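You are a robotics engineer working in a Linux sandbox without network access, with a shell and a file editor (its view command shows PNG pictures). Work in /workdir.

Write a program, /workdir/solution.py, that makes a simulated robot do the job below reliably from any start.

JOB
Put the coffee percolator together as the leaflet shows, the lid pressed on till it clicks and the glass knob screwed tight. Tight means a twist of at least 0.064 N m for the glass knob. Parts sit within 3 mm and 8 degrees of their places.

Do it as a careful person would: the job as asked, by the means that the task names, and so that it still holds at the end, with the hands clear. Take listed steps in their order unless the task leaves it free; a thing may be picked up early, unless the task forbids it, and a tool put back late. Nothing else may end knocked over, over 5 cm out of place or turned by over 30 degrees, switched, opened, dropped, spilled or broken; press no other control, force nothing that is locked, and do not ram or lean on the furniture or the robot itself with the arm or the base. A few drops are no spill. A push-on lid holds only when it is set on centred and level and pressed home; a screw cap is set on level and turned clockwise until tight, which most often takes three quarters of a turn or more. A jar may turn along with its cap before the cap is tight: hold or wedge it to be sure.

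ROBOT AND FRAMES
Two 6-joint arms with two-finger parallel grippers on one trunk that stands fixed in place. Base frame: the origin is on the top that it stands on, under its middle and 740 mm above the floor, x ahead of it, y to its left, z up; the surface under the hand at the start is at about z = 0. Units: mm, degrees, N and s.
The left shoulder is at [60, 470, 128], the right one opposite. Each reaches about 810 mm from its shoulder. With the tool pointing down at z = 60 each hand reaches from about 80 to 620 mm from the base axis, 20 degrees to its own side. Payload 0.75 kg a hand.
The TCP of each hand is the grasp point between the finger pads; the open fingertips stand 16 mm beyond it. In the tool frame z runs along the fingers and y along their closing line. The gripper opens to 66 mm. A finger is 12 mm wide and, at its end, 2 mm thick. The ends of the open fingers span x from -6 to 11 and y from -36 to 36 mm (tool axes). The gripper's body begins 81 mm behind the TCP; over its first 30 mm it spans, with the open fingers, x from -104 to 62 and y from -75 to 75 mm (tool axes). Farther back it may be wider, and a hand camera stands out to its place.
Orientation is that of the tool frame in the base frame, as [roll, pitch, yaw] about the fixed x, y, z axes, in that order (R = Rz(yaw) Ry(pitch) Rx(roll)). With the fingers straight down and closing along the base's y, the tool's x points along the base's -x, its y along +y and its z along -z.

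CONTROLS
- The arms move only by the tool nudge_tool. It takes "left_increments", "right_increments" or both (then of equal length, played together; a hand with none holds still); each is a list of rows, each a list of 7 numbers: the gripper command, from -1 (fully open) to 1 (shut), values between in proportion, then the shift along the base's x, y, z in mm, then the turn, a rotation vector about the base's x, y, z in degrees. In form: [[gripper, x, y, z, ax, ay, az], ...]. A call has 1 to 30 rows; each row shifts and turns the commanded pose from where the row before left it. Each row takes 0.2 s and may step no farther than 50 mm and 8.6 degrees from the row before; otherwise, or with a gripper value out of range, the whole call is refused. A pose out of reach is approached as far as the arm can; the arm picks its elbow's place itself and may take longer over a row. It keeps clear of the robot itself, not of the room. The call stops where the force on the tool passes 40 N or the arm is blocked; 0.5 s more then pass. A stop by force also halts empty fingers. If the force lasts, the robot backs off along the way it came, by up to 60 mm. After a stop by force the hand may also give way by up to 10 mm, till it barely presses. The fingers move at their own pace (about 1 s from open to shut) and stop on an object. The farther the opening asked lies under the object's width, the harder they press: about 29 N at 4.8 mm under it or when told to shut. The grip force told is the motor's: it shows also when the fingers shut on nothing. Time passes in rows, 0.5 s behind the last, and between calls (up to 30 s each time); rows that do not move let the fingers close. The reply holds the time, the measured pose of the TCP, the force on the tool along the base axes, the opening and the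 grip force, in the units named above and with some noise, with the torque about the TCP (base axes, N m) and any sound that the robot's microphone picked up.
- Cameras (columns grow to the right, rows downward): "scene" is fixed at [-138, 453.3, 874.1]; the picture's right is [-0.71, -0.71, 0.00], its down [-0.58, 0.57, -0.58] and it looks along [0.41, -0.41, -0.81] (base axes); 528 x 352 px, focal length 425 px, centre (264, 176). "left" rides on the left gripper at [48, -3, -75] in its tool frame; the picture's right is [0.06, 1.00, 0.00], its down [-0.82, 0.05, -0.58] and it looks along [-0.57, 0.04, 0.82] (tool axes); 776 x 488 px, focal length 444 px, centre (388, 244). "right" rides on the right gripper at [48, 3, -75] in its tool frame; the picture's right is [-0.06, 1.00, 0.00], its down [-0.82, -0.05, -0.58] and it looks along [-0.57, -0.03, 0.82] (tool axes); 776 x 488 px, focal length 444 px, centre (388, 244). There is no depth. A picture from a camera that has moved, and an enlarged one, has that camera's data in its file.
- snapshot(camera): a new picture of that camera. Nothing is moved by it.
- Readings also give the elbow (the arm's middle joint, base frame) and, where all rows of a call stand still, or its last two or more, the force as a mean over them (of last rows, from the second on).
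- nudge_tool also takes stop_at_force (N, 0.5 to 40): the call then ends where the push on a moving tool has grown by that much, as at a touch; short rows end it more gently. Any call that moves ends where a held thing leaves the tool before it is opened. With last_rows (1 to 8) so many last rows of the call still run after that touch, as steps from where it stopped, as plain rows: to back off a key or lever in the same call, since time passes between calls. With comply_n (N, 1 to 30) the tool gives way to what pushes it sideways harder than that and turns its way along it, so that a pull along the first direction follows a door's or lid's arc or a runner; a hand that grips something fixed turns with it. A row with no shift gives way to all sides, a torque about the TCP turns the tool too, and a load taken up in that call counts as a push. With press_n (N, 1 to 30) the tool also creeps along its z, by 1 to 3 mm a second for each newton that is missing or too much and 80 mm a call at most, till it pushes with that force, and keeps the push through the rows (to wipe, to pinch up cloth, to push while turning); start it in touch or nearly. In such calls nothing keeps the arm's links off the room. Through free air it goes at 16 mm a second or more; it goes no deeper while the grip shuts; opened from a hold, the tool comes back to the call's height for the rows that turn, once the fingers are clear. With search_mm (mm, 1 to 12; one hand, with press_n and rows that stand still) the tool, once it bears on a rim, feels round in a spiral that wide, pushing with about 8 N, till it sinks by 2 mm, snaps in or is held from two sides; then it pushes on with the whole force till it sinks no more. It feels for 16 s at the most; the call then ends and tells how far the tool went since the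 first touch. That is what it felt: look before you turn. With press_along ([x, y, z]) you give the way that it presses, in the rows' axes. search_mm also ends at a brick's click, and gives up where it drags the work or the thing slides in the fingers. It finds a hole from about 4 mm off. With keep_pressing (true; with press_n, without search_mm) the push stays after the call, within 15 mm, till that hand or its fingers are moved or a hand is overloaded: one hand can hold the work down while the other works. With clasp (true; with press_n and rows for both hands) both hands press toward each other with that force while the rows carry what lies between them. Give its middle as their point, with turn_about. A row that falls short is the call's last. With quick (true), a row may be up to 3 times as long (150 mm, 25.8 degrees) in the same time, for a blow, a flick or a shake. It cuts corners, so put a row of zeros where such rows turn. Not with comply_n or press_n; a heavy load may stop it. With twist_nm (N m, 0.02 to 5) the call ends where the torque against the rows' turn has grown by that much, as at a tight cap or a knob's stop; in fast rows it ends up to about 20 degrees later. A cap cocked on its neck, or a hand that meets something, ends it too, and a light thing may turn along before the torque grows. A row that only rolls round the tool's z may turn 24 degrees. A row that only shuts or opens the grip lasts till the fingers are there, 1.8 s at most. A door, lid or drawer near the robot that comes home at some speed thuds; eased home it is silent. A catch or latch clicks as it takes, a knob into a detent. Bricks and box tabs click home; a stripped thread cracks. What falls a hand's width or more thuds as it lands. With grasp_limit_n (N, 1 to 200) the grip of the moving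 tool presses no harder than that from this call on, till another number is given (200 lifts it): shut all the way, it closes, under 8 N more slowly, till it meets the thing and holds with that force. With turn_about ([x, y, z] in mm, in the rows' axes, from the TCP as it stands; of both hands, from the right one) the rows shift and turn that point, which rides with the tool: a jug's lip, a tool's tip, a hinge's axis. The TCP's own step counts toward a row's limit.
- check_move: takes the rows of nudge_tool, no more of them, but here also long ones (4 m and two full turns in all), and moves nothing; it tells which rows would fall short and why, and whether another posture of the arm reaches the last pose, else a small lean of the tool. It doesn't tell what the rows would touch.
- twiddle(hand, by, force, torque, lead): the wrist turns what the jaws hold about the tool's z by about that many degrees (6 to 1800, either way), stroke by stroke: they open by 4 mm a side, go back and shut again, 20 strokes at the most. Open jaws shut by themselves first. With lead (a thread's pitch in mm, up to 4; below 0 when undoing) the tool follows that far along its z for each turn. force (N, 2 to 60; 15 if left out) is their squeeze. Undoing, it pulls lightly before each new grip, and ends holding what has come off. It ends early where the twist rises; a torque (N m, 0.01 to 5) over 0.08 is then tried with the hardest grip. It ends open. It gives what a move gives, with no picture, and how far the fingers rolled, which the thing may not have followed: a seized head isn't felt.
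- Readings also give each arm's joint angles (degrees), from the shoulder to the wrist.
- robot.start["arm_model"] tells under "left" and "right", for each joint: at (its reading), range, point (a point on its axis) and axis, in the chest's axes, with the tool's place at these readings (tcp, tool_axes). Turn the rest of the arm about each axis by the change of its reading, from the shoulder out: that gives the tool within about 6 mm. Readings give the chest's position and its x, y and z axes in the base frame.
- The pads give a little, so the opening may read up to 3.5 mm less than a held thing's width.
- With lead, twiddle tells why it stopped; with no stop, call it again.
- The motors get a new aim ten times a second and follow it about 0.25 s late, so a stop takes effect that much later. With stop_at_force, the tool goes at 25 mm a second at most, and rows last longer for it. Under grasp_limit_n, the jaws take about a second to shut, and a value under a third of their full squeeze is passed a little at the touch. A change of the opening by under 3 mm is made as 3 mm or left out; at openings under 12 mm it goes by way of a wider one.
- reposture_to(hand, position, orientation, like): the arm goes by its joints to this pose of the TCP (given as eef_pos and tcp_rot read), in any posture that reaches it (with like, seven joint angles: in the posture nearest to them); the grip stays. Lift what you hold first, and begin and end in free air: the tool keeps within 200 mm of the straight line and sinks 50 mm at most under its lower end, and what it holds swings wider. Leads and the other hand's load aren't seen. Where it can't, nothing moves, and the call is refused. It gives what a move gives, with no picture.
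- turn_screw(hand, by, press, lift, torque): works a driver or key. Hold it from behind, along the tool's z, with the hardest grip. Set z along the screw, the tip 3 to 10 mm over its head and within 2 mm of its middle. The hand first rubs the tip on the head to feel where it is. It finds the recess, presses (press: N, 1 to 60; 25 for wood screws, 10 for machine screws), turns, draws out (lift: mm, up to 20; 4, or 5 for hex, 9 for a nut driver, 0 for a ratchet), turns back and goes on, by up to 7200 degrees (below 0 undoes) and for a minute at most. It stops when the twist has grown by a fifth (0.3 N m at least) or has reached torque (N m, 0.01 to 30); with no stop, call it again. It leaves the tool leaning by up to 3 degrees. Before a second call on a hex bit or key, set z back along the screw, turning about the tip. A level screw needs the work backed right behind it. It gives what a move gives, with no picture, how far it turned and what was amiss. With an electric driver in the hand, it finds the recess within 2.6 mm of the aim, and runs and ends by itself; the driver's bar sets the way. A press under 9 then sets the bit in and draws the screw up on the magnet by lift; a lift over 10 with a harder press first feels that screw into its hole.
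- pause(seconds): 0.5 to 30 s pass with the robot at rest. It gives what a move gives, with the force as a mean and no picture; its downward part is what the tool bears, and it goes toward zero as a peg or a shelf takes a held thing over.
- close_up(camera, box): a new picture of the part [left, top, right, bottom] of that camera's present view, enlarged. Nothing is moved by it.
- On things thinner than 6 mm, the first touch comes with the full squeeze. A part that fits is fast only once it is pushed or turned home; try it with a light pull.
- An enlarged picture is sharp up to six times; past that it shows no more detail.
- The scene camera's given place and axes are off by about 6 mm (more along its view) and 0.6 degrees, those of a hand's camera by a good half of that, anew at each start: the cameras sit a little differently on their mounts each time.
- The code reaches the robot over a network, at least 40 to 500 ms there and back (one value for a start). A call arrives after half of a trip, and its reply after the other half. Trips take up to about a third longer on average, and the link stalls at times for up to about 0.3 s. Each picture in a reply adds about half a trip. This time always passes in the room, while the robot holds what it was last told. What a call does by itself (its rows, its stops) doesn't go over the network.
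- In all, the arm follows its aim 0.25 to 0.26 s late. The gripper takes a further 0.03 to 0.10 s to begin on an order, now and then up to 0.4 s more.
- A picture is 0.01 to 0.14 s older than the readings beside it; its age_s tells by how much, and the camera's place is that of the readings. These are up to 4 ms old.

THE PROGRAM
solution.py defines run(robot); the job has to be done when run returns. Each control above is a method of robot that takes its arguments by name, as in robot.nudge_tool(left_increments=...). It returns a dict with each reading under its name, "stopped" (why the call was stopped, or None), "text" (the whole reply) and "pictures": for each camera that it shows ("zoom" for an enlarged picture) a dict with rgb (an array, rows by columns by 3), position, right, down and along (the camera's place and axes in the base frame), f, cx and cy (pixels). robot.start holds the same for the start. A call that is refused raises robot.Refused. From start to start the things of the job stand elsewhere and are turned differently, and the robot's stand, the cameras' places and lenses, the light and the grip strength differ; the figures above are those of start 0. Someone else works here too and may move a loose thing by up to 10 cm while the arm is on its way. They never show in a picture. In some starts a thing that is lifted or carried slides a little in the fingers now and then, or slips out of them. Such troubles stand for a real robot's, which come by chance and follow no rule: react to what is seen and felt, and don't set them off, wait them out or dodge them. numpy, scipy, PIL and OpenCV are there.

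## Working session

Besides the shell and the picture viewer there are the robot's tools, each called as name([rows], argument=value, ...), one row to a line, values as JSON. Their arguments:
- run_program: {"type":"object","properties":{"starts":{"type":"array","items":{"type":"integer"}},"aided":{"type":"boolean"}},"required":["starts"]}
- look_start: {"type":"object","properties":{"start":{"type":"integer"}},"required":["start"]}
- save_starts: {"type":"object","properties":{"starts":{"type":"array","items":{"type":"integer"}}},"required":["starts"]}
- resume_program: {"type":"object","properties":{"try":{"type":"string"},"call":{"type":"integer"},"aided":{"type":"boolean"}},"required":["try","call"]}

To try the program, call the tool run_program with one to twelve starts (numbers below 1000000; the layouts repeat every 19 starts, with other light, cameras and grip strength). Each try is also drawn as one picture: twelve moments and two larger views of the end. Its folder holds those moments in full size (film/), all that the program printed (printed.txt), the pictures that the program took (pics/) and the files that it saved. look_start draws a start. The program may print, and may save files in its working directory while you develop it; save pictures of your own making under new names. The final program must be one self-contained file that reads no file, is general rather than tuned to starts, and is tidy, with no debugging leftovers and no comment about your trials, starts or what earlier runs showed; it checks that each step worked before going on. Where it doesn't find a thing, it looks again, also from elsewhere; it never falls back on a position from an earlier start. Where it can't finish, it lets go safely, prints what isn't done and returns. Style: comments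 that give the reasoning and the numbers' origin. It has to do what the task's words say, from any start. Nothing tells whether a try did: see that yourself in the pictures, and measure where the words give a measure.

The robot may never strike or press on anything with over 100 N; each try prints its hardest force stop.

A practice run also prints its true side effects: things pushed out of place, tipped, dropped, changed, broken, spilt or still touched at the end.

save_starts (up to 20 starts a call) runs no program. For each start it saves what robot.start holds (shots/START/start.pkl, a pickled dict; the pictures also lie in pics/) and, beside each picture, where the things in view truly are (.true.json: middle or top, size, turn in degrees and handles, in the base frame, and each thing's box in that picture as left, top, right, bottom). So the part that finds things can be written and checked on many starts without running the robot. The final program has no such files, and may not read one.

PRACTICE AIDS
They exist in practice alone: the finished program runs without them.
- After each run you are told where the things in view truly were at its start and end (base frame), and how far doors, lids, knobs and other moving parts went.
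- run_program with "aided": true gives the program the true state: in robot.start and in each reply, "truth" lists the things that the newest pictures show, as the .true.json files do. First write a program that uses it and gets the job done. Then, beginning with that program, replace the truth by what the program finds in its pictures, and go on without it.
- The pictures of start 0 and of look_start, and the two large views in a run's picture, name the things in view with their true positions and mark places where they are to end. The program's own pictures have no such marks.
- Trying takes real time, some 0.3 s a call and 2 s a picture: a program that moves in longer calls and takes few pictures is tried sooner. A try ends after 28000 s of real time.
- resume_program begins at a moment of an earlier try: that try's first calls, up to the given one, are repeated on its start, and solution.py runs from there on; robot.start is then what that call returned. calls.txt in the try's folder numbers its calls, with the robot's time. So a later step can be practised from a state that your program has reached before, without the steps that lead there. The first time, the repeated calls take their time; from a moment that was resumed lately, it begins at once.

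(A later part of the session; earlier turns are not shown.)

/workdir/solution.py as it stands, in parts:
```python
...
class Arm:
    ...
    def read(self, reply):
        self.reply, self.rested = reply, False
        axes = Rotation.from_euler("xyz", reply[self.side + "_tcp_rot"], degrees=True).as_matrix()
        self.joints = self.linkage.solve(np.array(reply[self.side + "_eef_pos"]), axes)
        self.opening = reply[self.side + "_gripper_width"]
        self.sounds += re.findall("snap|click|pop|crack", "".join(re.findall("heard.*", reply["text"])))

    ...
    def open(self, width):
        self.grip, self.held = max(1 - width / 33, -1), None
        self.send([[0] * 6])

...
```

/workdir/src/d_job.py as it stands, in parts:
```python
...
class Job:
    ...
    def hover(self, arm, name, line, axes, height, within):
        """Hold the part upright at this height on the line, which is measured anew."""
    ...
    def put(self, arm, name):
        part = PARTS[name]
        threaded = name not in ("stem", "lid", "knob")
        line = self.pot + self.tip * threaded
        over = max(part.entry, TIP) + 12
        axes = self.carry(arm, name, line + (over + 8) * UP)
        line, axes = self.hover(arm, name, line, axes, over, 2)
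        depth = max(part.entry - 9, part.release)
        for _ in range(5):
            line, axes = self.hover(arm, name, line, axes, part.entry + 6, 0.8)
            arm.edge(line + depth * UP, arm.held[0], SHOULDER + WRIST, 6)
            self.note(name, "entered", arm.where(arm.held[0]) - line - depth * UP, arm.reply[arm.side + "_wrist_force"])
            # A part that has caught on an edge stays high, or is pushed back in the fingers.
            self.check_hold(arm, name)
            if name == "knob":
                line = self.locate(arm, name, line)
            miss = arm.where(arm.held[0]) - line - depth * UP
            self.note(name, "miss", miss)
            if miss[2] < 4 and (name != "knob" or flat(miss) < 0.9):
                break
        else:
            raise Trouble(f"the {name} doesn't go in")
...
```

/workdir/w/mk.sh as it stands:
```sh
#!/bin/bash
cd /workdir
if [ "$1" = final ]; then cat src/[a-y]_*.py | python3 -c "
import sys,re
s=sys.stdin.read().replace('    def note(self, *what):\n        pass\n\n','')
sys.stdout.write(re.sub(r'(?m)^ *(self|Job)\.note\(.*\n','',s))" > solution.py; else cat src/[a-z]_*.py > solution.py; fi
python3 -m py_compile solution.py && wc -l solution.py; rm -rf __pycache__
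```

```bash
cd /workdir; cat src/a_head.py src/b_vision.py
```

```text
"""Put the percolator together in the leaflet's order: stem, spring, basket, filter, spreader, lid, knob.

The arms' readings are millimetres and degrees off, more than the parts allow.  So each arm
first surveys its half of the table and calibrates its linkage on what it sees.  From then
on a part and its place are measured with the camera of the hand that holds it, where the
errors that remain cancel.  The lid is pressed till it is heard to click, and the knob turned
till the twist has risen well past 0.064 N m.  Each step is checked from above; what has
been moved, has slipped or has fallen over is looked for and taken anew.

Units are mm, degrees and N; places are in the base frame unless said otherwise.
"""

import re
from collections import namedtuple
from functools import cache
from itertools import product

import cv2
import numpy as np
from scipy.ndimage import gaussian_filter1d, maximum_filter
from scipy.optimize import least_squares
from scipy.spatial.transform import Rotation

UP = np.array([0.0, 0.0, 1.0])
LEVEL = np.array([1.0, 1.0, 0.0])


class Trouble(Exception):
    """A step has not worked."""


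def unit(v):
    return np.asarray(v, float) / np.linalg.norm(v)


def turn(vector):
    """Rotation matrix of a rotation vector in degrees."""
    return cv2.Rodrigues(np.radians(np.asarray(vector, float)))[0]


def turn_of(matrix):
    """Rotation vector in degrees of a rotation matrix."""
    return np.degrees(Rotation.from_matrix(matrix).as_rotvec())


def swing(a, b):
    """Shortest rotation vector in degrees that takes the unit vector a to b."""
    normal = np.cross(a, b)
    size = np.linalg.norm(normal)
    return normal / max(size, 1e-9) * np.degrees(np.arctan2(size, a @ b))


def angle(a, b):
    return np.degrees(np.arctan2(np.linalg.norm(np.cross(a, b)), a @ b))


def flat(v):
    """Length of a vector's level part."""
    return np.hypot(v[0], v[1])


def bearing(v):
    return np.degrees(np.arctan2(v[1], v[0]))


def wrap(degrees):
    return (degrees + 180) % 360 - 180


# ---------------------------------------------------------------------------
# The parts.  All are turned shapes, so each is a list of circles and cylinder
# outlines about its axis: radii and heights over its foot in mm, measured in
# enlarged pictures.  "shade" weighs the change of red, green and blue going
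# outward across the edge where its sign is known; "arc" is the stretch that
# shows, in degrees to either side of the direction of the camera.
# ---------------------------------------------------------------------------

Edge = namedtuple("Edge", "r z shade arc top", defaults=(None, (0, 180), None))
BLUE, YELLOW, LIGHT = np.array([[-1, 0, 1], [0.9, 0.2, -0.5], [0.58, 0.58, 0.58]])
NEAR, FAR = (0, 85), (95, 180)

SHAPES = {
    "pot": [Edge(55.7, 135, -BLUE), Edge(53.55, 135, BLUE)],
    "stem": [Edge(25, 3, arc=(0, 150)), Edge(8.8, 50, arc=(0, 140)), Edge(4, 60, top=128),
             Edge(1.9, 134, LIGHT)],
    "tip": [Edge(3, 0), Edge(2.1, 0, LIGHT)],
    "spring": [Edge(6.9, 14.3, -LIGHT), Edge(5, 14.3, LIGHT)],
    "basket": [Edge(44, 42), Edge(41.4, 42), Edge(4.5, 41, LIGHT)],
    "filter": [Edge(38.5, 2, -YELLOW), Edge(11, 16, arc=(80, 180)), Edge(7.45, 16, LIGHT)],
    "spreader": [Edge(47, 7), Edge(4.5, 19, LIGHT), Edge(9, 19, arc=(0, 90))],
    "lid": [Edge(58, 10, -BLUE), Edge(18, 31.6), Edge(13.3, 31.6, LIGHT)],
    "knob": [Edge(18, 10, arc=(0, 120)), Edge(18, 6, arc=(0, 70)), Edge(12.7, 6, LIGHT),
             Edge(16, 12, top=23)],
}

# The ways in which the slim parts come to lie if they fall over: on their side, the stem also
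# leaning on something, the knob also on its bevel or head.  edges: what then shows from above.
# slope: the axis', in degrees.  height: the foot's.  holds: how far from the foot it can be
# gripped.  alike: the turn after which it looks the same.  score: that of a true sighting.
Fall = namedtuple("Fall", "edges slope height holds alike score")
TOP, UPPER = (0, 60), (0, 90)
FALLS = {
    "stem": [Fall([Edge(25, 0, arc=TOP), Edge(25, 4, arc=TOP),
                   Edge(3, 17, top=44), Edge(3, 54, top=92), Edge(3, 94, top=131)],
                  slope, 25, (80, 95), 360, 0.385) for slope in (-8, 4, 16)],
    "spring": [Fall([Edge(7.5, 2, top=14), *(Edge(7, z, arc=TOP) for z in (2, 8, 14))],
                    0, 7.5, (8,), 180, 0.25)],
    "knob": [Fall([Edge(12.7, 0, arc=UPPER), Edge(12.7, 6, arc=(30, 90)), Edge(12.7, 1, top=5),
                   Edge(16, 12, top=23), Edge(12, 29, arc=(0, 80))], -9, 19, (17,), 360, 0.14),
             Fall([Edge(12.7, 0, arc=(90, 180)), Edge(12.7, 6, arc=UPPER), Edge(18, 6),
                   Edge(16, 12, top=23), Edge(16, 24, arc=(0, 70))], -50, 29.5, (17,), 360, 0.22),
             Fall([Edge(12.7, 0), Edge(18, 6)], -90, 32, (17,), 30, 0.36)],
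}

Sighting = namedtuple("Sighting", "foot axis match seen")


class Picture:
    """A picture with its camera's place, and a mask of what the fingers leave free."""

    def __init__(self, raw, position, axes):
        self.rgb = raw["rgb"].astype(np.float32)
        self.position, self.axes = position, axes
        self.f, self.centre = raw["f"], np.array([raw["cx"], raw["cy"]])
        self.free = np.zeros(self.rgb.shape[:2], np.uint8)
        self.free[3:-3, 3:-3] = 1

    def project(self, points):
        local = (points - self.position) @ self.axes
        return self.centre + self.f * local[..., :2] / np.maximum(local[..., 2:], 1.0)

    def scale(self, point):
        """Pixels to the millimetre at that point."""
        return self.f / max((point - self.position) @ self.axes[:, 2], 1.0)

    def hide(self, corners):
        hull = cv2.convexHull(self.project(corners).astype(np.int32))
        cv2.fillConvexPoly(self.free, hull, 0)

    def shows(self, pixels):
        return sample(self.free, pixels[None], cv2.INTER_NEAREST, cv2.BORDER_CONSTANT)[0] > 0


def sample(image, pixels, way=cv2.INTER_LINEAR, border=cv2.BORDER_REPLICATE):
    # A pixel's middle lies half a pixel past its index.
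    return cv2.remap(image, (pixels - 0.5).astype(np.float32), None, way, borderMode=border)


def across(axis, toward):
    """Two unit vectors square to the axis, the first as near to "toward" as may be."""
    second = unit(np.cross(axis, toward + 1e-6))
    return np.cross(second, axis), second


def outline(edges, foot, axis, eye):
    """Points along the edges as seen from the eye: place, tangent, outward way, edge number."""
    u, v = across(axis, eye - foot)
    found = []
    for number, edge in enumerate(edges):
        if edge.top is None:
            # Large circles get more points, since they tell more.
            count = int((12 + 5 * np.sqrt(edge.r)) * (edge.arc[1] - edge.arc[0]) / 180)
            half = np.radians(np.linspace(*edge.arc, 2 * count + 1)[1::2])
            height = np.full(count, float(edge.z))
        elif (eye - foot) @ u < 4 * edge.r:
            continue  # From nearly straight above, a cylinder shows no sides.
        else:
            count = int(3 * np.sqrt(edge.top - edge.z))
            half = np.full(count, np.arccos(edge.r / ((eye - foot) @ u)))
            height = np.linspace(edge.z, edge.top, count)
        around, height = np.r_[half, -half][:, None], np.r_[height, height][:, None]
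        outward = np.cos(around) * u + np.sin(around) * v
        tangent = np.cross(axis, outward) if edge.top is None else np.tile(axis, (2 * count, 1))
        found.append((foot + edge.r * outward + height * axis, tangent, outward,
                      np.full(2 * count, number)))
    return [np.concatenate(column) for column in zip(*found)]


def edges_across(picture, pixels, normals, shades, reach):
    """The three strongest edges within reach (px) along each normal: offsets and weights."""
    steps = np.arange(-reach - 4, reach + 4.1, 0.5)
    along = normals[:, ::-1] * [1, -1]
    colour = sum(sample(picture.rgb, (pixels + side * along)[:, None] + steps[:, None] * normals[:, None])
                 for side in (-1, 0, 1)) / 3
    slope = 2 * gaussian_filter1d(colour, 1.6, axis=1, order=1)[:, 6:-6]
    signed = shades.any(axis=1)[:, None]
    strength = np.where(signed, np.einsum("ijk,ik->ij", slope, shades), np.linalg.norm(slope, axis=2))
    before, here, after = strength[:, :-2], strength[:, 1:-1], strength[:, 2:]
    # Grain gives slopes of up to 2 grey levels a pixel; from 12 on an edge is beyond doubt.
    peaks = np.where((here > before) & (here >= after) & (here > 2.5), here, 0)
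    offsets = steps[7:-7] + 0.25 * (before - after) / np.minimum(before - 2 * here + after, -1e-6)
    best = np.argsort(-peaks, axis=1)[:, :3]
    peaks, offsets = np.take_along_axis(peaks, best, 1), np.take_along_axis(offsets, best, 1)
    return np.where(peaks > 0, offsets, 1e3), np.sqrt(np.minimum(peaks / 12, 1))


def agree(jacobian, offsets, weights, stiffness, rest, slack, guess):
    """The step that puts most points on an edge; the stiffness draws it toward "rest".

    Rims have two edges close together and much is hidden, so with "guess" random
    handfuls of edges are tried first and the one that suits most others is kept."""
    size = jacobian.shape[1]
    step = np.zeros(size)
    if guess:
        chance = weights.ravel() ** 2 + 1e-9
        picks = np.random.default_rng(0).choice(chance.size, (1500, size), p=chance / chance.sum())
        rows, wanted = jacobian[picks // 3], offsets.ravel()[picks][..., None]
        steps = np.linalg.solve(rows.transpose(0, 2, 1) @ rows + stiffness,
                                ((rows * wanted).sum(1) + stiffness @ rest)[..., None])[..., 0]
        steps[0] = 0
        miss = ((steps @ jacobian.T)[..., None] - offsets).astype(np.float32) / (1.5 * slack)
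        fit = (weights.astype(np.float32) * np.maximum(0, 1 - miss * miss)).max(2).sum(1)
        step = steps[np.argmax(fit - 2 * (((steps - rest) @ stiffness) * (steps - rest)).sum(1))]
    every = np.arange(len(offsets))
    for width in slack * np.array([3, 2.2, 1.8, 1.5, 1.5, 1.5]):
        nearest = np.abs(offsets - (jacobian @ step)[:, None]).argmin(1)
        miss = offsets[every, nearest] - jacobian @ step
        weight = weights[every, nearest] * np.maximum(0, 1 - (miss / width) ** 2) ** 2
        step = np.linalg.solve(jacobian.T @ (jacobian * weight[:, None]) + stiffness,
                               jacobian.T @ (weight * offsets[every, nearest]) + stiffness @ rest)
    return step, weights[every, nearest] * (np.abs(miss) < slack)


def pixel_frame(picture, points, tangents, outward):
    """Pixels, outward normals in the picture, and the pixels moved along them per mm of shift."""
    pixels = picture.project(points)
    moved = np.stack([(picture.project(points + 0.01 * e) - pixels) * 100 for e in np.eye(3)], 2)
    normals = np.einsum("ijk,ik->ij", moved, tangents)[:, ::-1] * [1, -1]
    normals /= np.linalg.norm(normals, axis=1)[:, None] + 1e-9
    normals *= np.where(np.einsum("ij,ijk,ik->i", normals, moved, outward) < 0, -1, 1)[:, None]
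    return pixels, normals, np.einsum("ij,ijk->ik", normals, moved)


def fit(picture, edges, foot, axis, reach=3.0, lean=5.0, rise=30.0):
    """Lay a shape on the picture's edges, from a guess that is right to "reach" mm.

    "lean" (degrees) and "rise" (mm) say how far its axis and height are in doubt."""
    first_foot, first_axis = foot, axis
    shades = np.array([np.zeros(3) if e.shade is None else e.shade for e in edges])
    scale = picture.scale(foot + edges[0].z * axis)
    # The circles are really polygons, up to 0.12 mm off round; a round wire's edges are softer yet.
    slack = max(1.0, (0.3 if edges is SHAPES["spring"] else 0.12) * scale)
    for span, guess in ((max(reach * scale, 4), True), (max(reach * scale / 2, 4), True),
                        (3 * slack, False), (2 * slack, False)):
        points, tangents, outward, number = outline(edges, foot, axis, picture.position)
        pixels, normals, shift = pixel_frame(picture, points, tangents, outward)
        shown = picture.shows(pixels)
        if shown.sum() < 12:
            return Sighting(foot, axis, 0.0, 0.0)
        pivot = foot + edges[0].z * axis
        tilts = np.array(across(axis, np.array([0.3, 0.9, 0.1])))
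        jacobian = np.c_[shift, np.radians(np.cross(points - pivot, shift) @ tilts.T)][shown]
        offsets, weights = edges_across(picture, pixels[shown], normals[shown], shades[number[shown]], span)
        stiffness = np.diag((slack / np.array([30, 30, rise, lean, lean])) ** 2)
        rest = np.r_[first_foot + edges[0].z * first_axis - pivot, tilts @ swing(axis, first_axis)]
        step, hits = agree(jacobian, offsets, weights, stiffness, rest, slack, guess)
        axis = turn(step[3:] @ tilts) @ axis
        foot = pivot + step[:3] - edges[0].z * axis
    return Sighting(foot, axis, hits.mean(), shown.mean())


def grain_in(picture, smooth, plane):
    """Draw a picture flat on a grid of points, and tell for each how edges run there.

    Returns the cosine and sine of twice their normal's angle, and what the picture shows."""
    pixels = picture.project(plane)
    drawn = sample(smooth, pixels)
    free = sample(picture.free, pixels, cv2.INTER_NEAREST, cv2.BORDER_CONSTANT)
    gx, gy = cv2.Sobel(drawn, -1, 1, 0) / 8, cv2.Sobel(drawn, -1, 0, 1) / 8
    xx, yy, xy = (np.einsum("ijk,ijk->ij", a, b) for a, b in ((gx, gx), (gy, gy), (gx, gy)))
    # Each edge counts alike once its slope is over 5 grey levels a cell.
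    norm = free / (xx + yy + 25)
    return np.array([(xx - yy) * norm, 2 * xy * norm, free])


def candidates(picture, edges, foot, axis, half, heights, count):
    """Likely places of a shape within "half" mm of the foot, best first.

    The picture is drawn flat into the plane of each circle, where the circle is
    round, and every place is scored by how well the edges there run round it."""
    circles = [e for e in edges if e.top is None and e.r >= 0.3 * edges[0].r]
    scale = picture.scale(foot)
    grain = max(edges[0].r / 30, half / 200, 0.7 / scale)
    smooth = cv2.GaussianBlur(picture.rgb, (0, 0), max(0.5, 0.5 * grain * scale))
    u, v = across(axis, picture.position - foot)
    cells = int((half + edges[0].r) / grain) + 3
    x, y = np.meshgrid(*[np.arange(-cells, cells + 1) * grain] * 2)
    plane = foot + x[..., None] * u + y[..., None] * v
    scores = np.zeros((len(heights),) + x.shape, np.float32)
    for edge in circles:
        size = int(edge.r / grain) + 3
        i, j = np.meshgrid(*[np.arange(-size, size + 1)] * 2)
        around = np.arctan2(j, i)
        band = np.exp(-0.5 * (np.hypot(i, j) - edge.r / grain) ** 2)
        band *= (np.degrees(np.abs(around)) >= edge.arc[0]) & (np.degrees(np.abs(around)) <= edge.arc[1])
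        band *= np.sqrt(edge.r) / band.sum()
        for score, height in zip(scores, heights):
            cosine, sine, _ = grain_in(picture, smooth, plane + (height + edge.z) * axis)
            score += cv2.filter2D(cosine, -1, band * np.cos(2 * around))
            score += cv2.filter2D(sine, -1, band * np.sin(2 * around))
    best = np.where(np.maximum(np.abs(x), np.abs(y)) <= half, scores.max(0), 0)
    rows, columns = np.nonzero((best == maximum_filter(best, int(0.5 * edges[0].r / grain) | 1)) & (best > 0))
    order = np.argsort(-best[rows, columns])[:count]
    return [plane[i, j] + heights[scores[:, i, j].argmax()] * axis for i, j in zip(rows[order], columns[order])]


def search(picture, name, foot, half, heights, count=3, lean=0.5, axis=UP):
    """Sightings of a part within "half" mm of the foot, best first."""
    edges, heights = SHAPES[name], np.asarray(heights, float)
    # The spring's round wire gives no sharp size, so its height is taken as told.
    rise = 0.1 if name == "spring" else max(np.ptp(heights) / 2, 1.5)
    found = [fit(picture, edges, place, axis, min(4.0, 0.3 * edges[0].r), lean, rise)
             for place in candidates(picture, edges, foot, axis, half, heights, count)]
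    return sorted((s for s in found if s.seen > 0.3), key=lambda s: -s.match * min(s.seen, 0.6))


def search_fallen(pictures, earlier, fall, middle, half, heading=None):
    """Likely places of a fallen part's first hold within "half" mm of the middle, best first.

    All pictures are drawn into the same level planes, 1 mm a cell and 2 mm apart; only what
    truly lies in a plane adds up there.  What showed in the earlier pictures is taken off.
    With a heading, the search keeps near that and is finer."""
    hold = fall.holds[0]
    margin = hold + 20  # no outline reaches farther from the grip
    size = 2 * (half + margin) + 1
    # Enlarged pictures are drawn finer at first, or the spring's coils would blur.
    fine = int(np.clip(round(pictures[0].scale(middle) / 1.5), 1, 3))
    x, y = np.meshgrid(*[(np.arange(size * fine) + 0.5) / fine - size / 2] * 2)

    def mean_grain(group, plane):
        total = sum((grain_in(picture, picture.rgb, plane) for picture in group), np.zeros((3, *x.shape)))
        grain = np.dstack(total[:2] / (total[2] + 0.5)).astype(np.float32)
        return cv2.GaussianBlur(cv2.resize(grain, (size, size), interpolation=cv2.INTER_AREA), (0, 0), 1)

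    @cache
    def grain_at(level):
        plane = np.dstack([x + middle[0], y + middle[1], 0 * x + 2 * level])
        now, then = mean_grain(pictures, plane), mean_grain(earlier, plane)
        return now * np.clip(1 - (now * then).sum(2) / ((now * now).sum(2) + 1e-6), 0, 1)[..., None]

    # From one heading to the next no edge moves by over 4 mm.  It may lie on other things.
    step, maps, tried = 300 / margin, [], []
    poses = (product(np.arange(0, fall.alike, step), [0], [3]) if heading is None else
             product(heading + step * np.arange(-2, 2.1, 0.5), range(-2, 9, 2), (0, 2.5, 5, 8)))
    for heading, slope, floor in poses:
        axis = turn([0, 0, heading]) @ turn([0, -fall.slope - slope, 0]) @ [1, 0, 0]
        grip = (floor + fall.height + hold * axis[2]) * UP
        points, tangents, _, number = outline(fall.edges, grip - hold * axis, axis, 1e4 * UP)
        doubled = -np.c_[tangents[:, 0] ** 2 - tangents[:, 1] ** 2, 2 * tangents[:, 0] * tangents[:, 1]]
        scores = np.zeros((len(fall.edges), 2 * half + 1, 2 * half + 1), np.float32)
        cells = np.rint(points / [1, 1, 2]).astype(int) + [margin, margin, 0]
        for (j, i, level), way, k in zip(cells, doubled / np.bincount(number)[number, None], number):
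            scores[k] += cv2.transform(grain_at(level)[i:i + 2 * half + 1, j:j + 2 * half + 1], way[None])
        # By the geometric mean every edge has to show.
        maps.append(np.exp(np.log(np.maximum(scores, 0.03)).mean(0)) / fall.score)
        tried.append((grip + middle * LEVEL - half * LEVEL, axis))
    best, which = np.max(maps, 0), np.argmax(maps, 0)
    found = [Sighting(tried[which[i, j]][0] + [j, i, 0], tried[which[i, j]][1], best[i, j], 1)
             for i, j in np.argwhere(best == maximum_filter(best, 15))]
    return sorted(found, key=lambda s: -s.match)[:50]


def gleam(picture, lying):
    """By how many grey levels a lying stem's tube is whiter than what shows 7 mm to either side."""
    aside = np.arange(-7, 7.1, 0.5)[:, None] * unit(np.cross(lying.axis, picture.position - lying.foot))
    points = lying.foot + np.arange(-60, 50, 3)[:, None, None] * lying.axis + aside
    white = sample(picture.rgb, picture.project(points)).min(2)
    return np.median(white[:, 8:-8].max(1) - white[:, [0, -1]].max(1))


def measure_fallen(pictures, name, spot):
    """The way of lying that suits enlarged pictures of a spot best, and the sighting for it; or None."""
    found = []
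    for fall in FALLS[name] if len(pictures) > 1 else []:
        rough = search_fallen(pictures, [], fall, spot, 20)[0]
        lying = search_fallen(pictures, [], fall, rough.foot, 8, bearing(rough.axis))[0]
        # A tray's rim scores up to 0.75 as a spring or knob.  It has the very outline of a stem,
        # but a gleam under 25, where bright metal has over 75.
        if lying.match > 0.78 and (name != "stem" or np.median([gleam(p, lying) for p in pictures]) > 45):
            found.append((fall, lying))
    return max(found, key=lambda pair: pair[1].match, default=None)


# The outline of one finger as its own camera sees it, in the tool frame with y
# counted from the pad: both corners of its end, and a point along each side.
FINGER_END = np.array([[7.4, 0, 16.5], [-2.5, 0, 16.5]])
FINGER_LINES = [(FINGER_END[0], FINGER_END[1], [0, -1, 0]),
                (FINGER_END[1], [-15.7, 3.7, -20], [0, -1, 0]),
                (FINGER_END[0] + [0, 1.9, 0], [12.6, 14.0, -10], [1, 0, 1])]
FINGER = np.array([[9, -1, 17.5], [-4, -1, 17.5], [9, 3, 17.5], [19, 26, -36], [-28, 5, -49],
                   [-30, 70, -49], [20, 70, -40]])
FINGER_MOUNT = np.array([[x, y, -45] for x in (-30, 29) for y in (5, 70)])


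def on_fingers(points, opening):
    return [(points + [0, opening / 2, 0]) * [1, side, 1] for side in (-1, 1)]


def finger_shift(picture, opening):
    """How far the fingers lie from where a picture posed in the tool frame expects them."""
    share = np.linspace(0.12, 0.88, 12)[:, None]
    points, tangents, outward = (
        np.concatenate(on_fingers(np.concatenate(rows), gap)) for rows, gap in (
            ([a + share * (b - a) for a, b, _ in FINGER_LINES], opening),
            ([0 * share + unit(b - a) for a, b, _ in FINGER_LINES], 0),
            ([0 * share + way for _, _, way in FINGER_LINES], 0)))
    shift = np.zeros(3)
    for reach, slack in ((50, 3.0), (20, 2.0), (8, 1.5), (4, 1.2)):
        pixels, normals, jacobian = pixel_frame(picture, points + shift, tangents, outward)
        offsets, weights = edges_across(picture, pixels, normals, np.tile(LIGHT, (len(points), 1)), reach)
        step, hits = agree(jacobian, offsets, weights, 0.02 * np.eye(3), -shift, slack, reach > 4)
        shift += step
    return shift, hits.mean()
```

```bash
cd /workdir; python3 - <<'E'
p='src/d_job.py'
s=open(p).read()
old='''        line, axes = self.hover(arm, name, line, axes, over, 2)
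        depth = max(part.entry - 9, part.release)
        for _ in range(5):
            line, axes = self.hover(arm, name, line, axes, part.entry + 6, 0.8)
'''
new='''        depth = max(part.entry - 9, part.release)
        for attempt in range(5):
            # The stem's foot can only be measured above the pot, so it comes out after each miss.
            if attempt == 0 or name == "stem":
                line, axes = self.hover(arm, name, line, axes, over, 2)
            line, axes = self.hover(arm, name, line, axes, part.entry + 6, 0.8)
'''
assert old in s
open(p,'w').write(s.replace(old,new))
E
w/mk.sh final; cp -r src src_v9; cp solution.py w/final_044.py; grep -n "note\|truth\|open(" solution.py | grep -v "arm.open\|def open" ; awk 'length>120' solution.py | wc -l
```

```text
1498 solution.py
0
```

run_program(starts=[75,76,77,78,79,80,81,82,83,84,85,86])

```text
start 75: the program ran to its end; ended at 779 s after 422 calls; force stops 0; side effects: none; picture: runs/045_start75/film.png
truly, at the start (base frame, mm): percolator pot middle [266.0, -58.0, 68.0], turned -20.0 degrees; pump stem middle [387.0, 179.0, 73.0], turned -96.0 degrees; coffee basket middle [198.0, -263.0, 26.0], turned 19.0 degrees; mesh filter middle [236.0, 254.0, 13.0], turned 69.0 degrees; water spreader middle [347.0, 272.0, 15.0], turned -96.0 degrees; percolator lid middle [353.0, -265.0, 21.0], turned 73.0 degrees; glass knob middle [329.0, -381.0, 18.0], turned -171.0 degrees; pump tray middle [308.0, 238.0, 7.0], turned -96.0 degrees; basket tray middle [278.0, -267.0, 6.0], turned -93.0 degrees; percolator leaflet middle [578.0, -59.0, 133.0], turned -91.0 degrees
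truly, at the end (base frame, mm): percolator pot middle [265.0, -57.0, 68.0], turned -25.0 degrees; pump stem middle [259.0, -55.0, 72.0], turned -129.0 degrees; coffee basket middle [259.0, -55.0, 93.0], turned -84.0 degrees; water spreader middle [259.0, -55.0, 119.0], turned 101.0 degrees; percolator lid middle [259.0, -54.0, 143.0], turned 98.0 degrees; glass knob middle [259.0, -54.0, 169.0], turned 17.0 degrees; basket tray middle [278.0, -267.0, 6.0], turned -93.0 degrees; pump tray middle [308.0, 238.0, 7.0], turned -96.0 degrees
The percolator is put together, the lid clicked home and the knob tight.

start 76: the program ran to its end; ended at 794 s after 440 calls; force stops 0; side effects: none; picture: runs/045_start76/film.png
truly, at the start (base frame, mm): percolator pot middle [200.0, 15.0, 68.0], turned -92.0 degrees; pump stem middle [349.0, 201.0, 73.0], turned -91.0 degrees; coil spring middle [294.0, 213.0, 13.0], turned 109.0 degrees; coffee basket middle [169.0, -176.0, 26.0], turned -34.0 degrees; mesh filter middle [184.0, 244.0, 13.0], turned -84.0 degrees; water spreader middle [300.0, 289.0, 15.0], turned -91.0 degrees; percolator lid middle [307.0, -220.0, 21.0], turned -90.0 degrees; pump tray middle [264.0, 252.0, 7.0], turned -91.0 degrees; percolator leaflet middle [531.0, 12.0, 133.0], turned -94.0 degrees; basket tray middle [245.0, -220.0, 6.0], turned -90.0 degrees
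truly, at the end (base frame, mm): percolator pot middle [196.0, 18.0, 68.0], turned -98.0 degrees; pump stem middle [198.0, 25.0, 72.0], turned 99.0 degrees; coffee basket middle [197.0, 26.0, 93.0], turned -124.0 degrees; water spreader middle [198.0, 25.0, 119.0], turned 139.0 degrees; percolator lid middle [197.0, 25.0, 143.0], turned 172.0 degrees; glass knob middle [197.0, 25.0, 169.0], turned -146.0 degrees; basket tray middle [245.0, -220.0, 6.0], turned -90.0 degrees; pump tray middle [265.0, 252.0, 7.0], turned -91.0 degrees
The percolator is put together, the lid clicked home and the knob tight.

start 77: the program ran to its end; ended at 1011 s after 541 calls; force stops 0; side effects: none; picture: runs/045_start77/film.png
truly, at the start (base frame, mm): percolator pot middle [229.0, -33.0, 68.0], turned -33.0 degrees; pump stem middle [339.0, 175.0, 73.0], turned -85.0 degrees; coffee basket middle [172.0, -238.0, 26.0], turned -90.0 degrees; mesh filter middle [156.0, 250.0, 13.0], turned -158.0 degrees; water spreader middle [281.0, 258.0, 15.0], turned -85.0 degrees; percolator lid middle [319.0, -235.0, 21.0], turned 47.0 degrees; glass knob middle [180.0, -389.0, 16.0], turned -99.0 degrees; pump tray middle [250.0, 217.0, 7.0], turned -85.0 degrees; percolator leaflet middle [523.0, -54.0, 133.0], turned -92.0 degrees; basket tray middle [245.0, -270.0, 6.0], turned -90.0 degrees
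truly, at the end (base frame, mm): percolator pot middle [225.0, -30.0, 68.0], turned -43.0 degrees; pump stem middle [220.0, -26.0, 72.0], turned -119.0 degrees; coffee basket middle [220.0, -26.0, 93.0], turned 160.0 degrees; water spreader middle [219.0, -26.0, 119.0], turned 118.0 degrees; percolator lid middle [220.0, -26.0, 143.0], turned 63.0 degrees; glass knob middle [220.0, -26.0, 169.0], turned -91.0 degrees; basket tray middle [245.0, -270.0, 6.0], turned -90.0 degrees; pump tray middle [251.0, 216.0, 7.0], turned -84.0 degrees
With the spring: the hand stays 5 mm off the spring.
With the filter: the filter is not where it was.
The percolator is put together, the lid clicked home and the knob tight.

start 78: the program ran to its end; ended at 865 s after 520 calls; force stops 0; side effects: none; picture: runs/045_start78/film.png
truly, at the start (base frame, mm): percolator pot middle [274.0, -51.0, 68.0], turned 32.0 degrees; pump stem middle [393.0, 167.0, 73.0], turned -95.0 degrees; coil spring middle [250.0, 171.0, 13.0], turned -47.0 degrees; coffee basket middle [187.0, -266.0, 26.0], turned -82.0 degrees; mesh filter middle [240.0, 262.0, 13.0], turned -95.0 degrees; water spreader middle [350.0, 259.0, 15.0], turned -95.0 degrees; percolator lid middle [325.0, -278.0, 21.0], turned -82.0 degrees; pump tray middle [312.0, 224.0, 7.0], turned -95.0 degrees; basket tray middle [264.0, -287.0, 6.0], turned -82.0 degrees; percolator leaflet middle [577.0, -54.0, 133.0], turned -87.0 degrees
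truly, at the end (base frame, mm): percolator pot middle [273.0, -45.0, 68.0], turned 27.0 degrees; pump stem middle [267.0, -49.0, 72.0], turned -128.0 degrees; coffee basket middle [267.0, -50.0, 93.0], turned 174.0 degrees; water spreader middle [267.0, -49.0, 119.0], turned 107.0 degrees; percolator lid middle [267.0, -48.0, 143.0], turned 166.0 degrees; glass knob middle [267.0, -48.0, 169.0], turned -118.0 degrees; basket tray middle [264.0, -287.0, 6.0], turned -82.0 degrees; pump tray middle [312.0, 224.0, 7.0], turned -95.0 degrees
With the spring: the spring is not where it was.
The percolator is put together, the lid clicked home and the knob tight.

start 79: the program ran to its end; ended at 1066 s after 602 calls; force stops 0; side effects: none; picture: runs/045_start79/film.png
truly, at the start (base frame, mm): percolator pot middle [189.0, 12.0, 68.0], turned 23.0 degrees; pump stem middle [278.0, 207.0, 73.0], turned -90.0 degrees; coil spring middle [132.0, 195.0, 13.0], turned 25.0 degrees; coffee basket middle [98.0, -175.0, 26.0], turned -94.0 degrees; mesh filter middle [115.0, 267.0, 13.0], turned 171.0 degrees; water spreader middle [228.0, 295.0, 15.0], turned -90.0 degrees; percolator lid middle [228.0, -180.0, 21.0], turned -80.0 degrees; glass knob middle [154.0, -333.0, 16.0], turned 143.0 degrees; percolator leaflet middle [465.0, 143.0, 133.0], turned -87.0 degrees; pump tray middle [193.0, 257.0, 7.0], turned -90.0 degrees; basket tray middle [169.0, -212.0, 6.0], turned -94.0 degrees
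truly, at the end (base frame, mm): percolator pot middle [189.0, 14.0, 68.0], turned 22.0 degrees; pump stem middle [183.0, 10.0, 72.0], turned 95.0 degrees; coffee basket middle [183.0, 10.0, 93.0], turned -49.0 degrees; mesh filter middle [183.0, 11.0, 83.0], turned -103.0 degrees; water spreader middle [183.0, 10.0, 119.0], turned 142.0 degrees; percolator lid middle [183.0, 11.0, 143.0], turned -113.0 degrees; glass knob middle [183.0, 11.0, 169.0], turned 141.0 degrees; basket tray middle [169.0, -212.0, 6.0], turned -94.0 degrees; pump tray middle [193.0, 257.0, 7.0], turned -90.0 degrees; percolator leaflet middle [465.0, 143.0, 133.0], turned -87.0 degrees
With the spreader: the left arm was stopped: stopped in row 6 (left hand): the held thing left the tool; the commanded pose is now the measured one.
With the spreader: the left arm was stopped: stopped in row 7 (left hand): the held thing left the tool; the commanded pose is now the measured one.
With the lid: the right arm was stopped: stopped in row 10 (right hand): the held thing left the tool; the commanded pose is now the measured one.
The percolator is put together, the lid clicked home and the knob tight.

start 80: the program ran to its end; ended at 832 s after 448 calls; force stops 0; side effects: none; picture: runs/045_start80/film.png
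truly, at the start (base frame, mm): percolator pot middle [302.0, -22.0, 68.0], turned -19.0 degrees; pump stem middle [381.0, 212.0, 73.0], turned -92.0 degrees; coffee basket middle [206.0, -208.0, 26.0], turned 98.0 degrees; mesh filter middle [224.0, 299.0, 13.0], turned -92.0 degrees; water spreader middle [334.0, 302.0, 15.0], turned -92.0 degrees; percolator lid middle [337.0, -198.0, 21.0], turned 103.0 degrees; glass knob middle [233.0, -336.0, 18.0], turned 25.0 degrees; pump tray middle [297.0, 265.0, 7.0], turned -92.0 degrees; basket tray middle [294.0, -224.0, 6.0], turned -88.0 degrees; percolator leaflet middle [572.0, 0.0, 133.0], turned -92.0 degrees
truly, at the end (base frame, mm): percolator pot middle [302.0, -22.0, 68.0], turned -21.0 degrees; coffee basket middle [295.0, -20.0, 93.0], turned 8.0 degrees; water spreader middle [295.0, -20.0, 119.0], turned 110.0 degrees; percolator lid middle [295.0, -19.0, 143.0], turned 89.0 degrees; glass knob middle [295.0, -19.0, 169.0], turned 29.0 degrees; basket tray middle [294.0, -224.0, 6.0], turned -88.0 degrees; pump tray middle [297.0, 265.0, 7.0], turned -92.0 degrees
The percolator is put together, the lid clicked home and the knob tight.

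start 81: the program ran to its end; ended at 976 s after 482 calls; force stops 0; side effects: none; picture: runs/045_start81/film.png
truly, at the start (base frame, mm): percolator pot middle [178.0, -54.0, 68.0], turned 21.0 degrees; pump stem middle [283.0, 142.0, 73.0], turned -88.0 degrees; coil spring middle [161.0, 141.0, 13.0], turned 87.0 degrees; coffee basket middle [129.0, -236.0, 26.0], turned -92.0 degrees; mesh filter middle [121.0, 219.0, 13.0], turned -88.0 degrees; water spreader middle [231.0, 229.0, 15.0], turned -88.0 degrees; percolator lid middle [277.0, -253.0, 21.0], turned -72.0 degrees; glass knob middle [120.0, -327.0, 21.0], turned -75.0 degrees; percolator leaflet middle [475.0, 57.0, 133.0], turned -93.0 degrees; basket tray middle [201.0, -271.0, 6.0], turned -92.0 degrees; pump tray middle [197.0, 189.0, 7.0], turned -88.0 degrees
truly, at the end (base frame, mm): percolator pot middle [178.0, -51.0, 68.0], turned 16.0 degrees; pump stem middle [171.0, -54.0, 72.0], turned 92.0 degrees; coil spring middle [171.0, -54.0, 64.0], turned 37.0 degrees; coffee basket middle [171.0, -54.0, 93.0], turned -17.0 degrees; water spreader middle [171.0, -53.0, 119.0], turned 127.0 degrees; percolator lid middle [171.0, -53.0, 143.0], turned -46.0 degrees; glass knob middle [171.0, -53.0, 169.0], turned -91.0 degrees; basket tray middle [201.0, -271.0, 6.0], turned -92.0 degrees; pump tray middle [197.0, 189.0, 7.0], turned -88.0 degrees; percolator leaflet middle [475.0, 57.0, 133.0], turned -93.0 degrees
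The percolator is put together, the lid clicked home and the knob tight.

start 82: the program ran to its end; ended at 779 s after 450 calls; force stops 0; side effects: none; picture: runs/045_start82/film.png
truly, at the start (base frame, mm): percolator pot middle [256.0, 5.0, 68.0], turned -148.0 degrees; pump stem middle [331.0, 225.0, 73.0], turned -87.0 degrees; coil spring middle [149.0, 314.0, 13.0], turned 42.0 degrees; coffee basket middle [188.0, -223.0, 26.0], turned -88.0 degrees; mesh filter middle [170.0, 226.0, 13.0], turned 119.0 degrees; water spreader middle [276.0, 310.0, 15.0], turned -87.0 degrees; percolator lid middle [325.0, -250.0, 21.0], turned -88.0 degrees; glass knob middle [183.0, -316.0, 21.0], turned 134.0 degrees; percolator leaflet middle [529.0, -23.0, 133.0], turned -93.0 degrees; pump tray middle [243.0, 270.0, 7.0], turned -87.0 degrees; basket tray middle [263.0, -253.0, 6.0], turned -88.0 degrees
truly, at the end (base frame, mm): percolator pot middle [253.0, 13.0, 68.0], turned -154.0 degrees; coffee basket middle [260.0, 15.0, 93.0], turned 165.0 degrees; water spreader middle [259.0, 16.0, 119.0], turned 118.0 degrees; percolator lid middle [259.0, 15.0, 143.0], turned -65.0 degrees; glass knob middle [259.0, 15.0, 169.0], turned 152.0 degrees; pump tray middle [243.0, 270.0, 7.0], turned -87.0 degrees; basket tray middle [263.0, -253.0, 6.0], turned -88.0 degrees
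The percolator is put together, the lid clicked home and the knob tight.

start 83: the program ran to its end; ended at 975 s after 460 calls; force stops 0; side effects: none; picture: runs/045_start83/film.png
truly, at the start (base frame, mm): percolator pot middle [208.0, -52.0, 68.0], turned -91.0 degrees; pump stem middle [330.0, 152.0, 73.0], turned -89.0 degrees; coil spring middle [162.0, 263.0, 13.0], turned -174.0 degrees; coffee basket middle [172.0, -238.0, 26.0], turned -90.0 degrees; mesh filter middle [167.0, 174.0, 13.0], turned -18.0 degrees; water spreader middle [278.0, 238.0, 15.0], turned -89.0 degrees; percolator lid middle [320.0, -254.0, 21.0], turned 2.0 degrees; glass knob middle [302.0, -388.0, 16.0], turned -109.0 degrees; pump tray middle [244.0, 200.0, 7.0], turned -89.0 degrees; percolator leaflet middle [530.0, -60.0, 133.0], turned -95.0 degrees; basket tray middle [245.0, -270.0, 6.0], turned -90.0 degrees
truly, at the end (base frame, mm): percolator pot middle [212.0, -49.0, 68.0], turned -87.0 degrees; pump stem middle [212.0, -43.0, 72.0], turned 114.0 degrees; coffee basket middle [212.0, -44.0, 93.0], turned -140.0 degrees; water spreader middle [212.0, -44.0, 119.0], turned 129.0 degrees; percolator lid middle [212.0, -42.0, 143.0], turned 36.0 degrees; glass knob middle [212.0, -42.0, 169.0], turned -66.0 degrees; pump tray middle [244.0, 200.0, 7.0], turned -89.0 degrees; basket tray middle [245.0, -270.0, 6.0], turned -90.0 degrees
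The percolator is put together, the lid clicked home and the knob tight.

start 84: the program ran to its end; ended at 781 s after 452 calls; force stops 0; side effects: none; picture: runs/045_start84/film.png
truly, at the start (base frame, mm): percolator pot middle [308.0, -41.0, 68.0], turned 50.0 degrees; pump stem middle [387.0, 159.0, 73.0], turned -93.0 degrees; coil spring middle [317.0, 167.0, 13.0], turned -150.0 degrees; coffee basket middle [197.0, -264.0, 26.0], turned -169.0 degrees; mesh filter middle [231.0, 248.0, 13.0], turned -93.0 degrees; water spreader middle [341.0, 249.0, 15.0], turned -93.0 degrees; percolator lid middle [338.0, -277.0, 21.0], turned -86.0 degrees; pump tray middle [304.0, 212.0, 7.0], turned -93.0 degrees; percolator leaflet middle [568.0, 57.0, 133.0], turned -91.0 degrees; basket tray middle [276.0, -281.0, 6.0], turned -86.0 degrees
truly, at the end (base frame, mm): percolator pot middle [308.0, -40.0, 68.0], turned 47.0 degrees; pump stem middle [305.0, -45.0, 72.0], turned -122.0 degrees; coil spring middle [305.0, -45.0, 64.0], turned -57.0 degrees; coffee basket middle [305.0, -45.0, 93.0], turned 89.0 degrees; water spreader middle [305.0, -45.0, 119.0], turned 118.0 degrees; percolator lid middle [304.0, -45.0, 143.0], turned 160.0 degrees; glass knob middle [304.0, -45.0, 169.0], turned 83.0 degrees; basket tray middle [276.0, -281.0, 6.0], turned -86.0 degrees; pump tray middle [304.0, 212.0, 7.0], turned -93.0 degrees
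The percolator is put together, the lid clicked home and the knob tight.

start 85: the program ran to its end; ended at 1020 s after 486 calls; force stops 0; side effects: none; picture: runs/045_start85/film.png
truly, at the start (base frame, mm): percolator pot middle [170.0, 14.0, 68.0], turned -102.0 degrees; pump stem middle [348.0, 209.0, 73.0], turned -86.0 degrees; coil spring middle [300.0, 182.0, 13.0], turned -19.0 degrees; coffee basket middle [169.0, -204.0, 26.0], turned -88.0 degrees; mesh filter middle [192.0, 209.0, 13.0], turned 90.0 degrees; water spreader middle [292.0, 293.0, 15.0], turned -86.0 degrees; percolator lid middle [305.0, -231.0, 21.0], turned -88.0 degrees; glass knob middle [204.0, -306.0, 21.0], turned -61.0 degrees; pump tray middle [260.0, 253.0, 7.0], turned -86.0 degrees; percolator leaflet middle [530.0, 35.0, 133.0], turned -86.0 degrees; basket tray middle [243.0, -233.0, 6.0], turned -88.0 degrees
truly, at the end (base frame, mm): percolator pot middle [168.0, 18.0, 68.0], turned -105.0 degrees; pump stem middle [170.0, 23.0, 72.0], turned -124.0 degrees; coffee basket middle [170.0, 24.0, 93.0], turned 173.0 degrees; water spreader middle [170.0, 23.0, 119.0], turned 95.0 degrees; percolator lid middle [170.0, 24.0, 143.0], turned -179.0 degrees; glass knob middle [170.0, 24.0, 169.0], turned -12.0 degrees; basket tray middle [243.0, -233.0, 6.0], turned -88.0 degrees; pump tray middle [260.0, 253.0, 7.0], turned -86.0 degrees
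With the spring: the spring is not where it was.
The percolator is put together, the lid clicked home and the knob tight.

start 86: the program ran to its end; ended at 821 s after 462 calls; force stops 0; side effects: none; picture: runs/045_start86/film.png
truly, at the start (base frame, mm): percolator pot middle [295.0, -48.0, 68.0], turned -130.0 degrees; pump stem middle [379.0, 138.0, 73.0], turned -97.0 degrees; coffee basket middle [232.0, -303.0, 26.0], turned -81.0 degrees; mesh filter middle [219.0, 174.0, 13.0], turned -35.0 degrees; water spreader middle [340.0, 232.0, 15.0], turned -97.0 degrees; percolator lid middle [370.0, -314.0, 21.0], turned -81.0 degrees; glass knob middle [271.0, -378.0, 21.0], turned 30.0 degrees; pump tray middle [301.0, 198.0, 7.0], turned -97.0 degrees; basket tray middle [309.0, -323.0, 6.0], turned -81.0 degrees; percolator leaflet middle [579.0, -33.0, 133.0], turned -89.0 degrees
truly, at the end (base frame, mm): percolator pot middle [295.0, -45.0, 68.0], turned -134.0 degrees; pump stem middle [299.0, -41.0, 72.0], turned -122.0 degrees; coffee basket middle [299.0, -41.0, 93.0], turned 171.0 degrees; mesh filter middle [299.0, -42.0, 83.0], turned 59.0 degrees; water spreader middle [299.0, -41.0, 119.0], turned 175.0 degrees; percolator lid middle [300.0, -40.0, 143.0], turned -52.0 degrees; glass knob middle [300.0, -40.0, 169.0], turned 57.0 degrees; pump tray middle [301.0, 198.0, 7.0], turned -97.0 degrees; basket tray middle [309.0, -323.0, 6.0], turned -81.0 degrees
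The percolator is put together, the lid clicked home and the knob tight.
```

View /workdir/runs/045_start79/film.png

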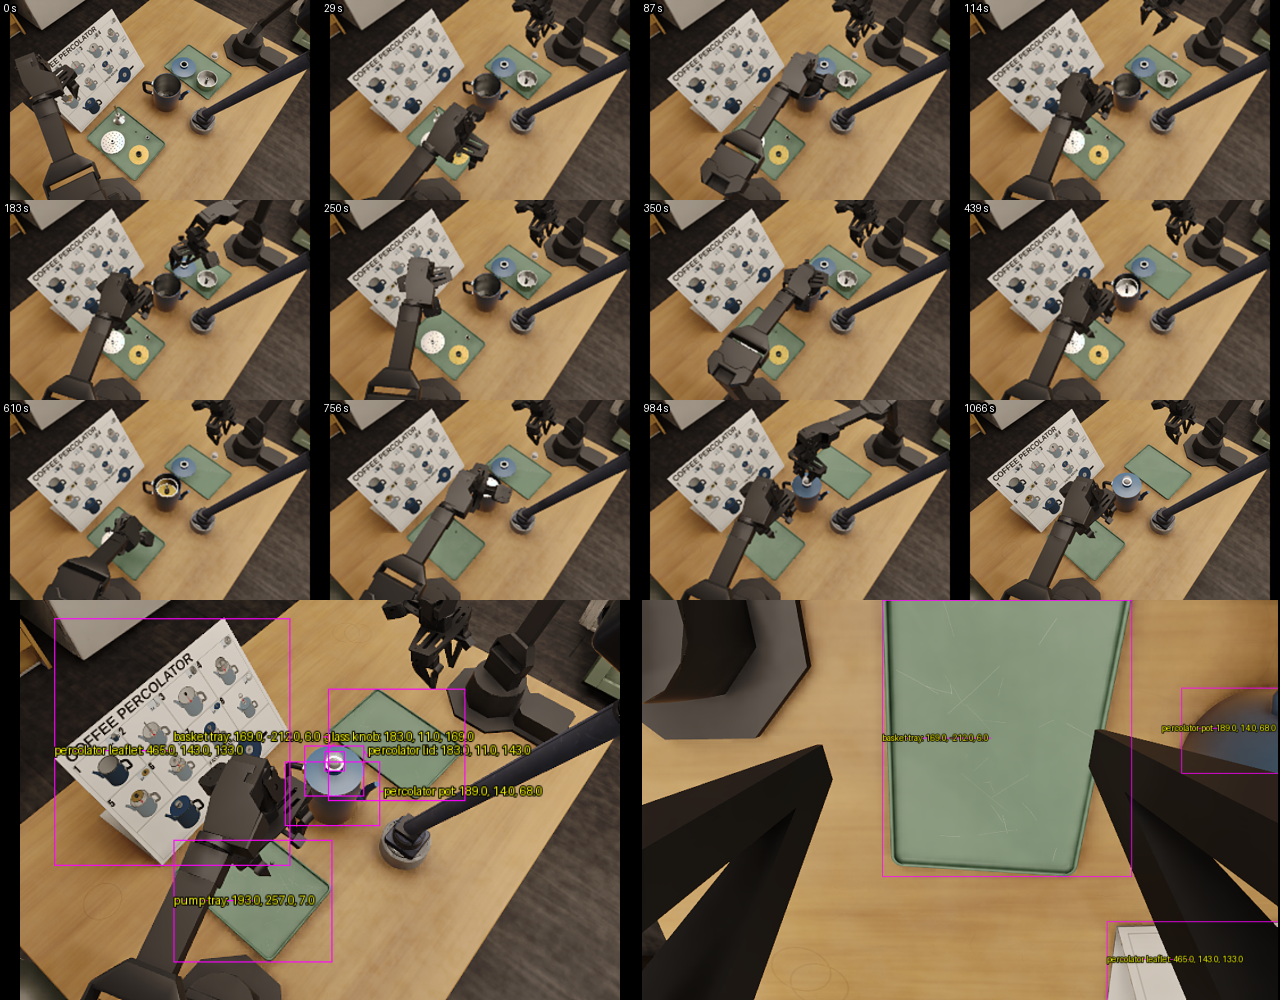

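View /workdir/runs/045_start77/film.png

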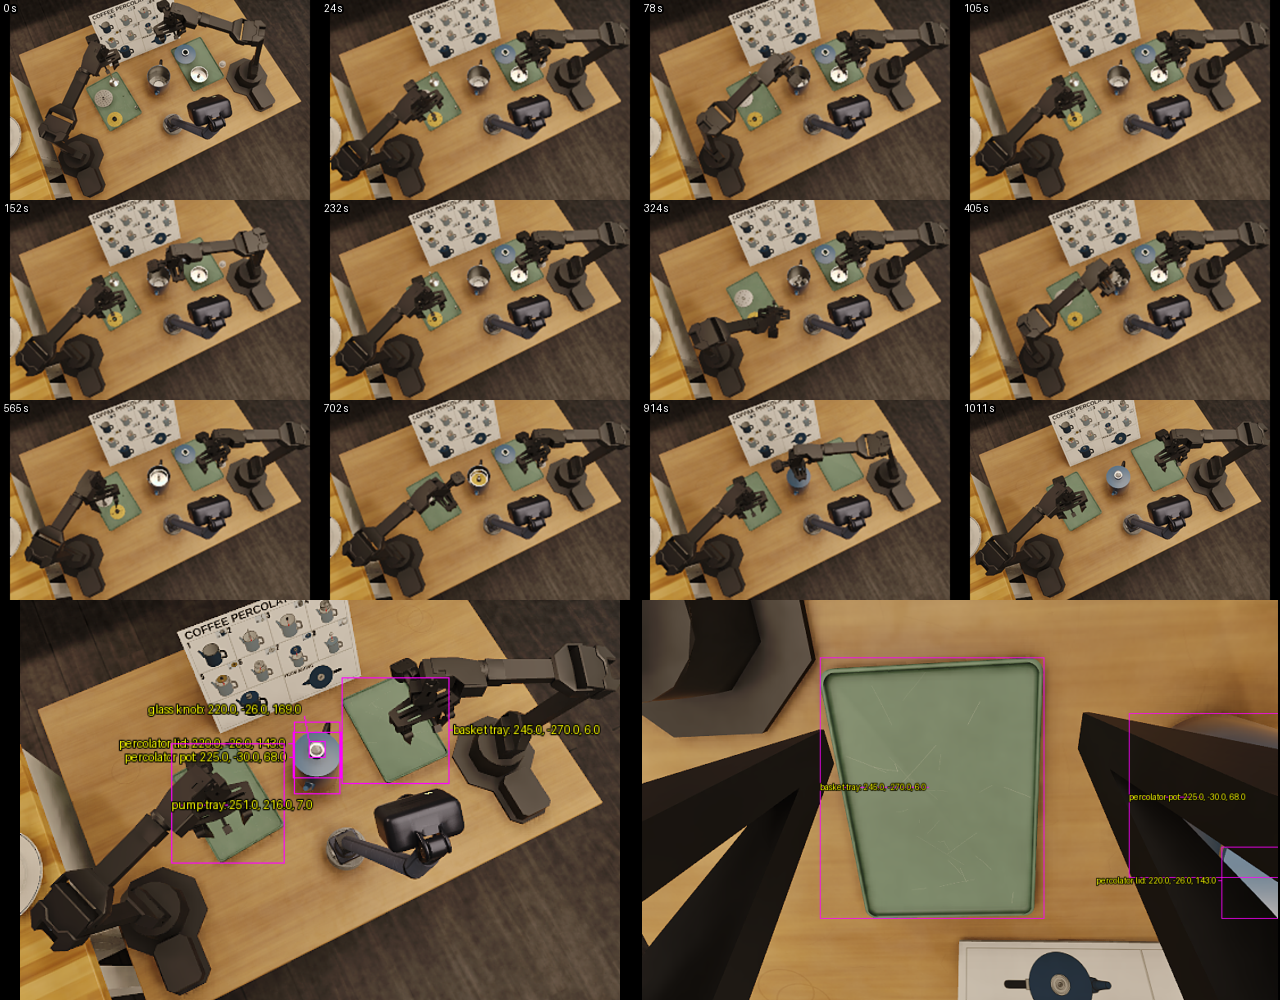

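```bash
cd /workdir; for d in runs/045_*; do echo $d $(grep -c -i "thud" $d/calls.txt) $(grep -o -i "heard[^.]*" $d/calls.txt | sort | uniq -c | tr '\n' ';'); done; head -5 runs/045_start79/calls.txt; ls runs/045_start79; du -sh runs; df -h /workdir | tail -1
```

```text
runs/045_start75 0
runs/045_start76 0
runs/045_start77 0
runs/045_start78 0
runs/045_start79 0
runs/045_start80 0
runs/045_start81 0
runs/045_start82 0
runs/045_start83 0
runs/045_start84 0
runs/045_start85 0
runs/045_start86 0
1 3.8 s nudge_tool
2 7.0 s nudge_tool
3 8.1 s pause
4 8.2 s snapshot
5 10.2 s nudge_tool
calls.txt
film
film.png
pics
printed.txt
solution.py
2.5G	runs
/dev/vda        252G  4.0G   78G   5% /
```

```bash
cd /workdir; ls runs/045_start75/pics | head -20; ls runs/045_start75/pics | wc -l; cat runs/045_start75/pics/$(ls runs/045_start75/pics | grep json | tail -1) | head -c 900; echo; cat w/z.py
```

```text
000_left.json
000_left.png
000_right.json
000_right.png
000_scene.json
000_scene.png
005_left.json
005_left.png
008_left.json
008_left.png
012_left.json
012_left.png
018_left.json
018_left.png
022_left.json
022_left.png
026_left.json
026_left.png
032_left.json
032_left.png
202
{"position": [241.9, -93.1, 332.7], "right": [0.9759, -0.2171, -0.0192], "down": [-0.2167, -0.9761, 0.0211], "along": [-0.0233, -0.0164, -0.9996], "f": 1507.7, "cx": 319.4, "cy": 613.0, "age_s": 0.103}
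import sys,cv2,glob,os; sys.path.insert(0,'/workdir/w')
from plot import grid
d='/workdir/runs/'+sys.argv[1]+'/pics/'; a,b=map(int,sys.argv[2].split('-'))
fs=sorted([f for f in os.listdir(d) if f.endswith('.png') and a<=int(f.split('_')[0])<=b], key=lambda f:int(f.split('_')[0]))
ims=[]
for f in fs:
    i=cv2.imread(d+f); cv2.putText(i,f,(5,22),0,.7,(0,255,0),2); ims.append(i)
c=2 if len(ims)<=4 else 3 if len(ims)<=12 else 4
cv2.imwrite('/workdir/w/a.png',grid([cv2.resize(i,None,fx=2/c,fy=2/c,interpolation=cv2.INTER_AREA) for i in ims],c)); print(fs)
```

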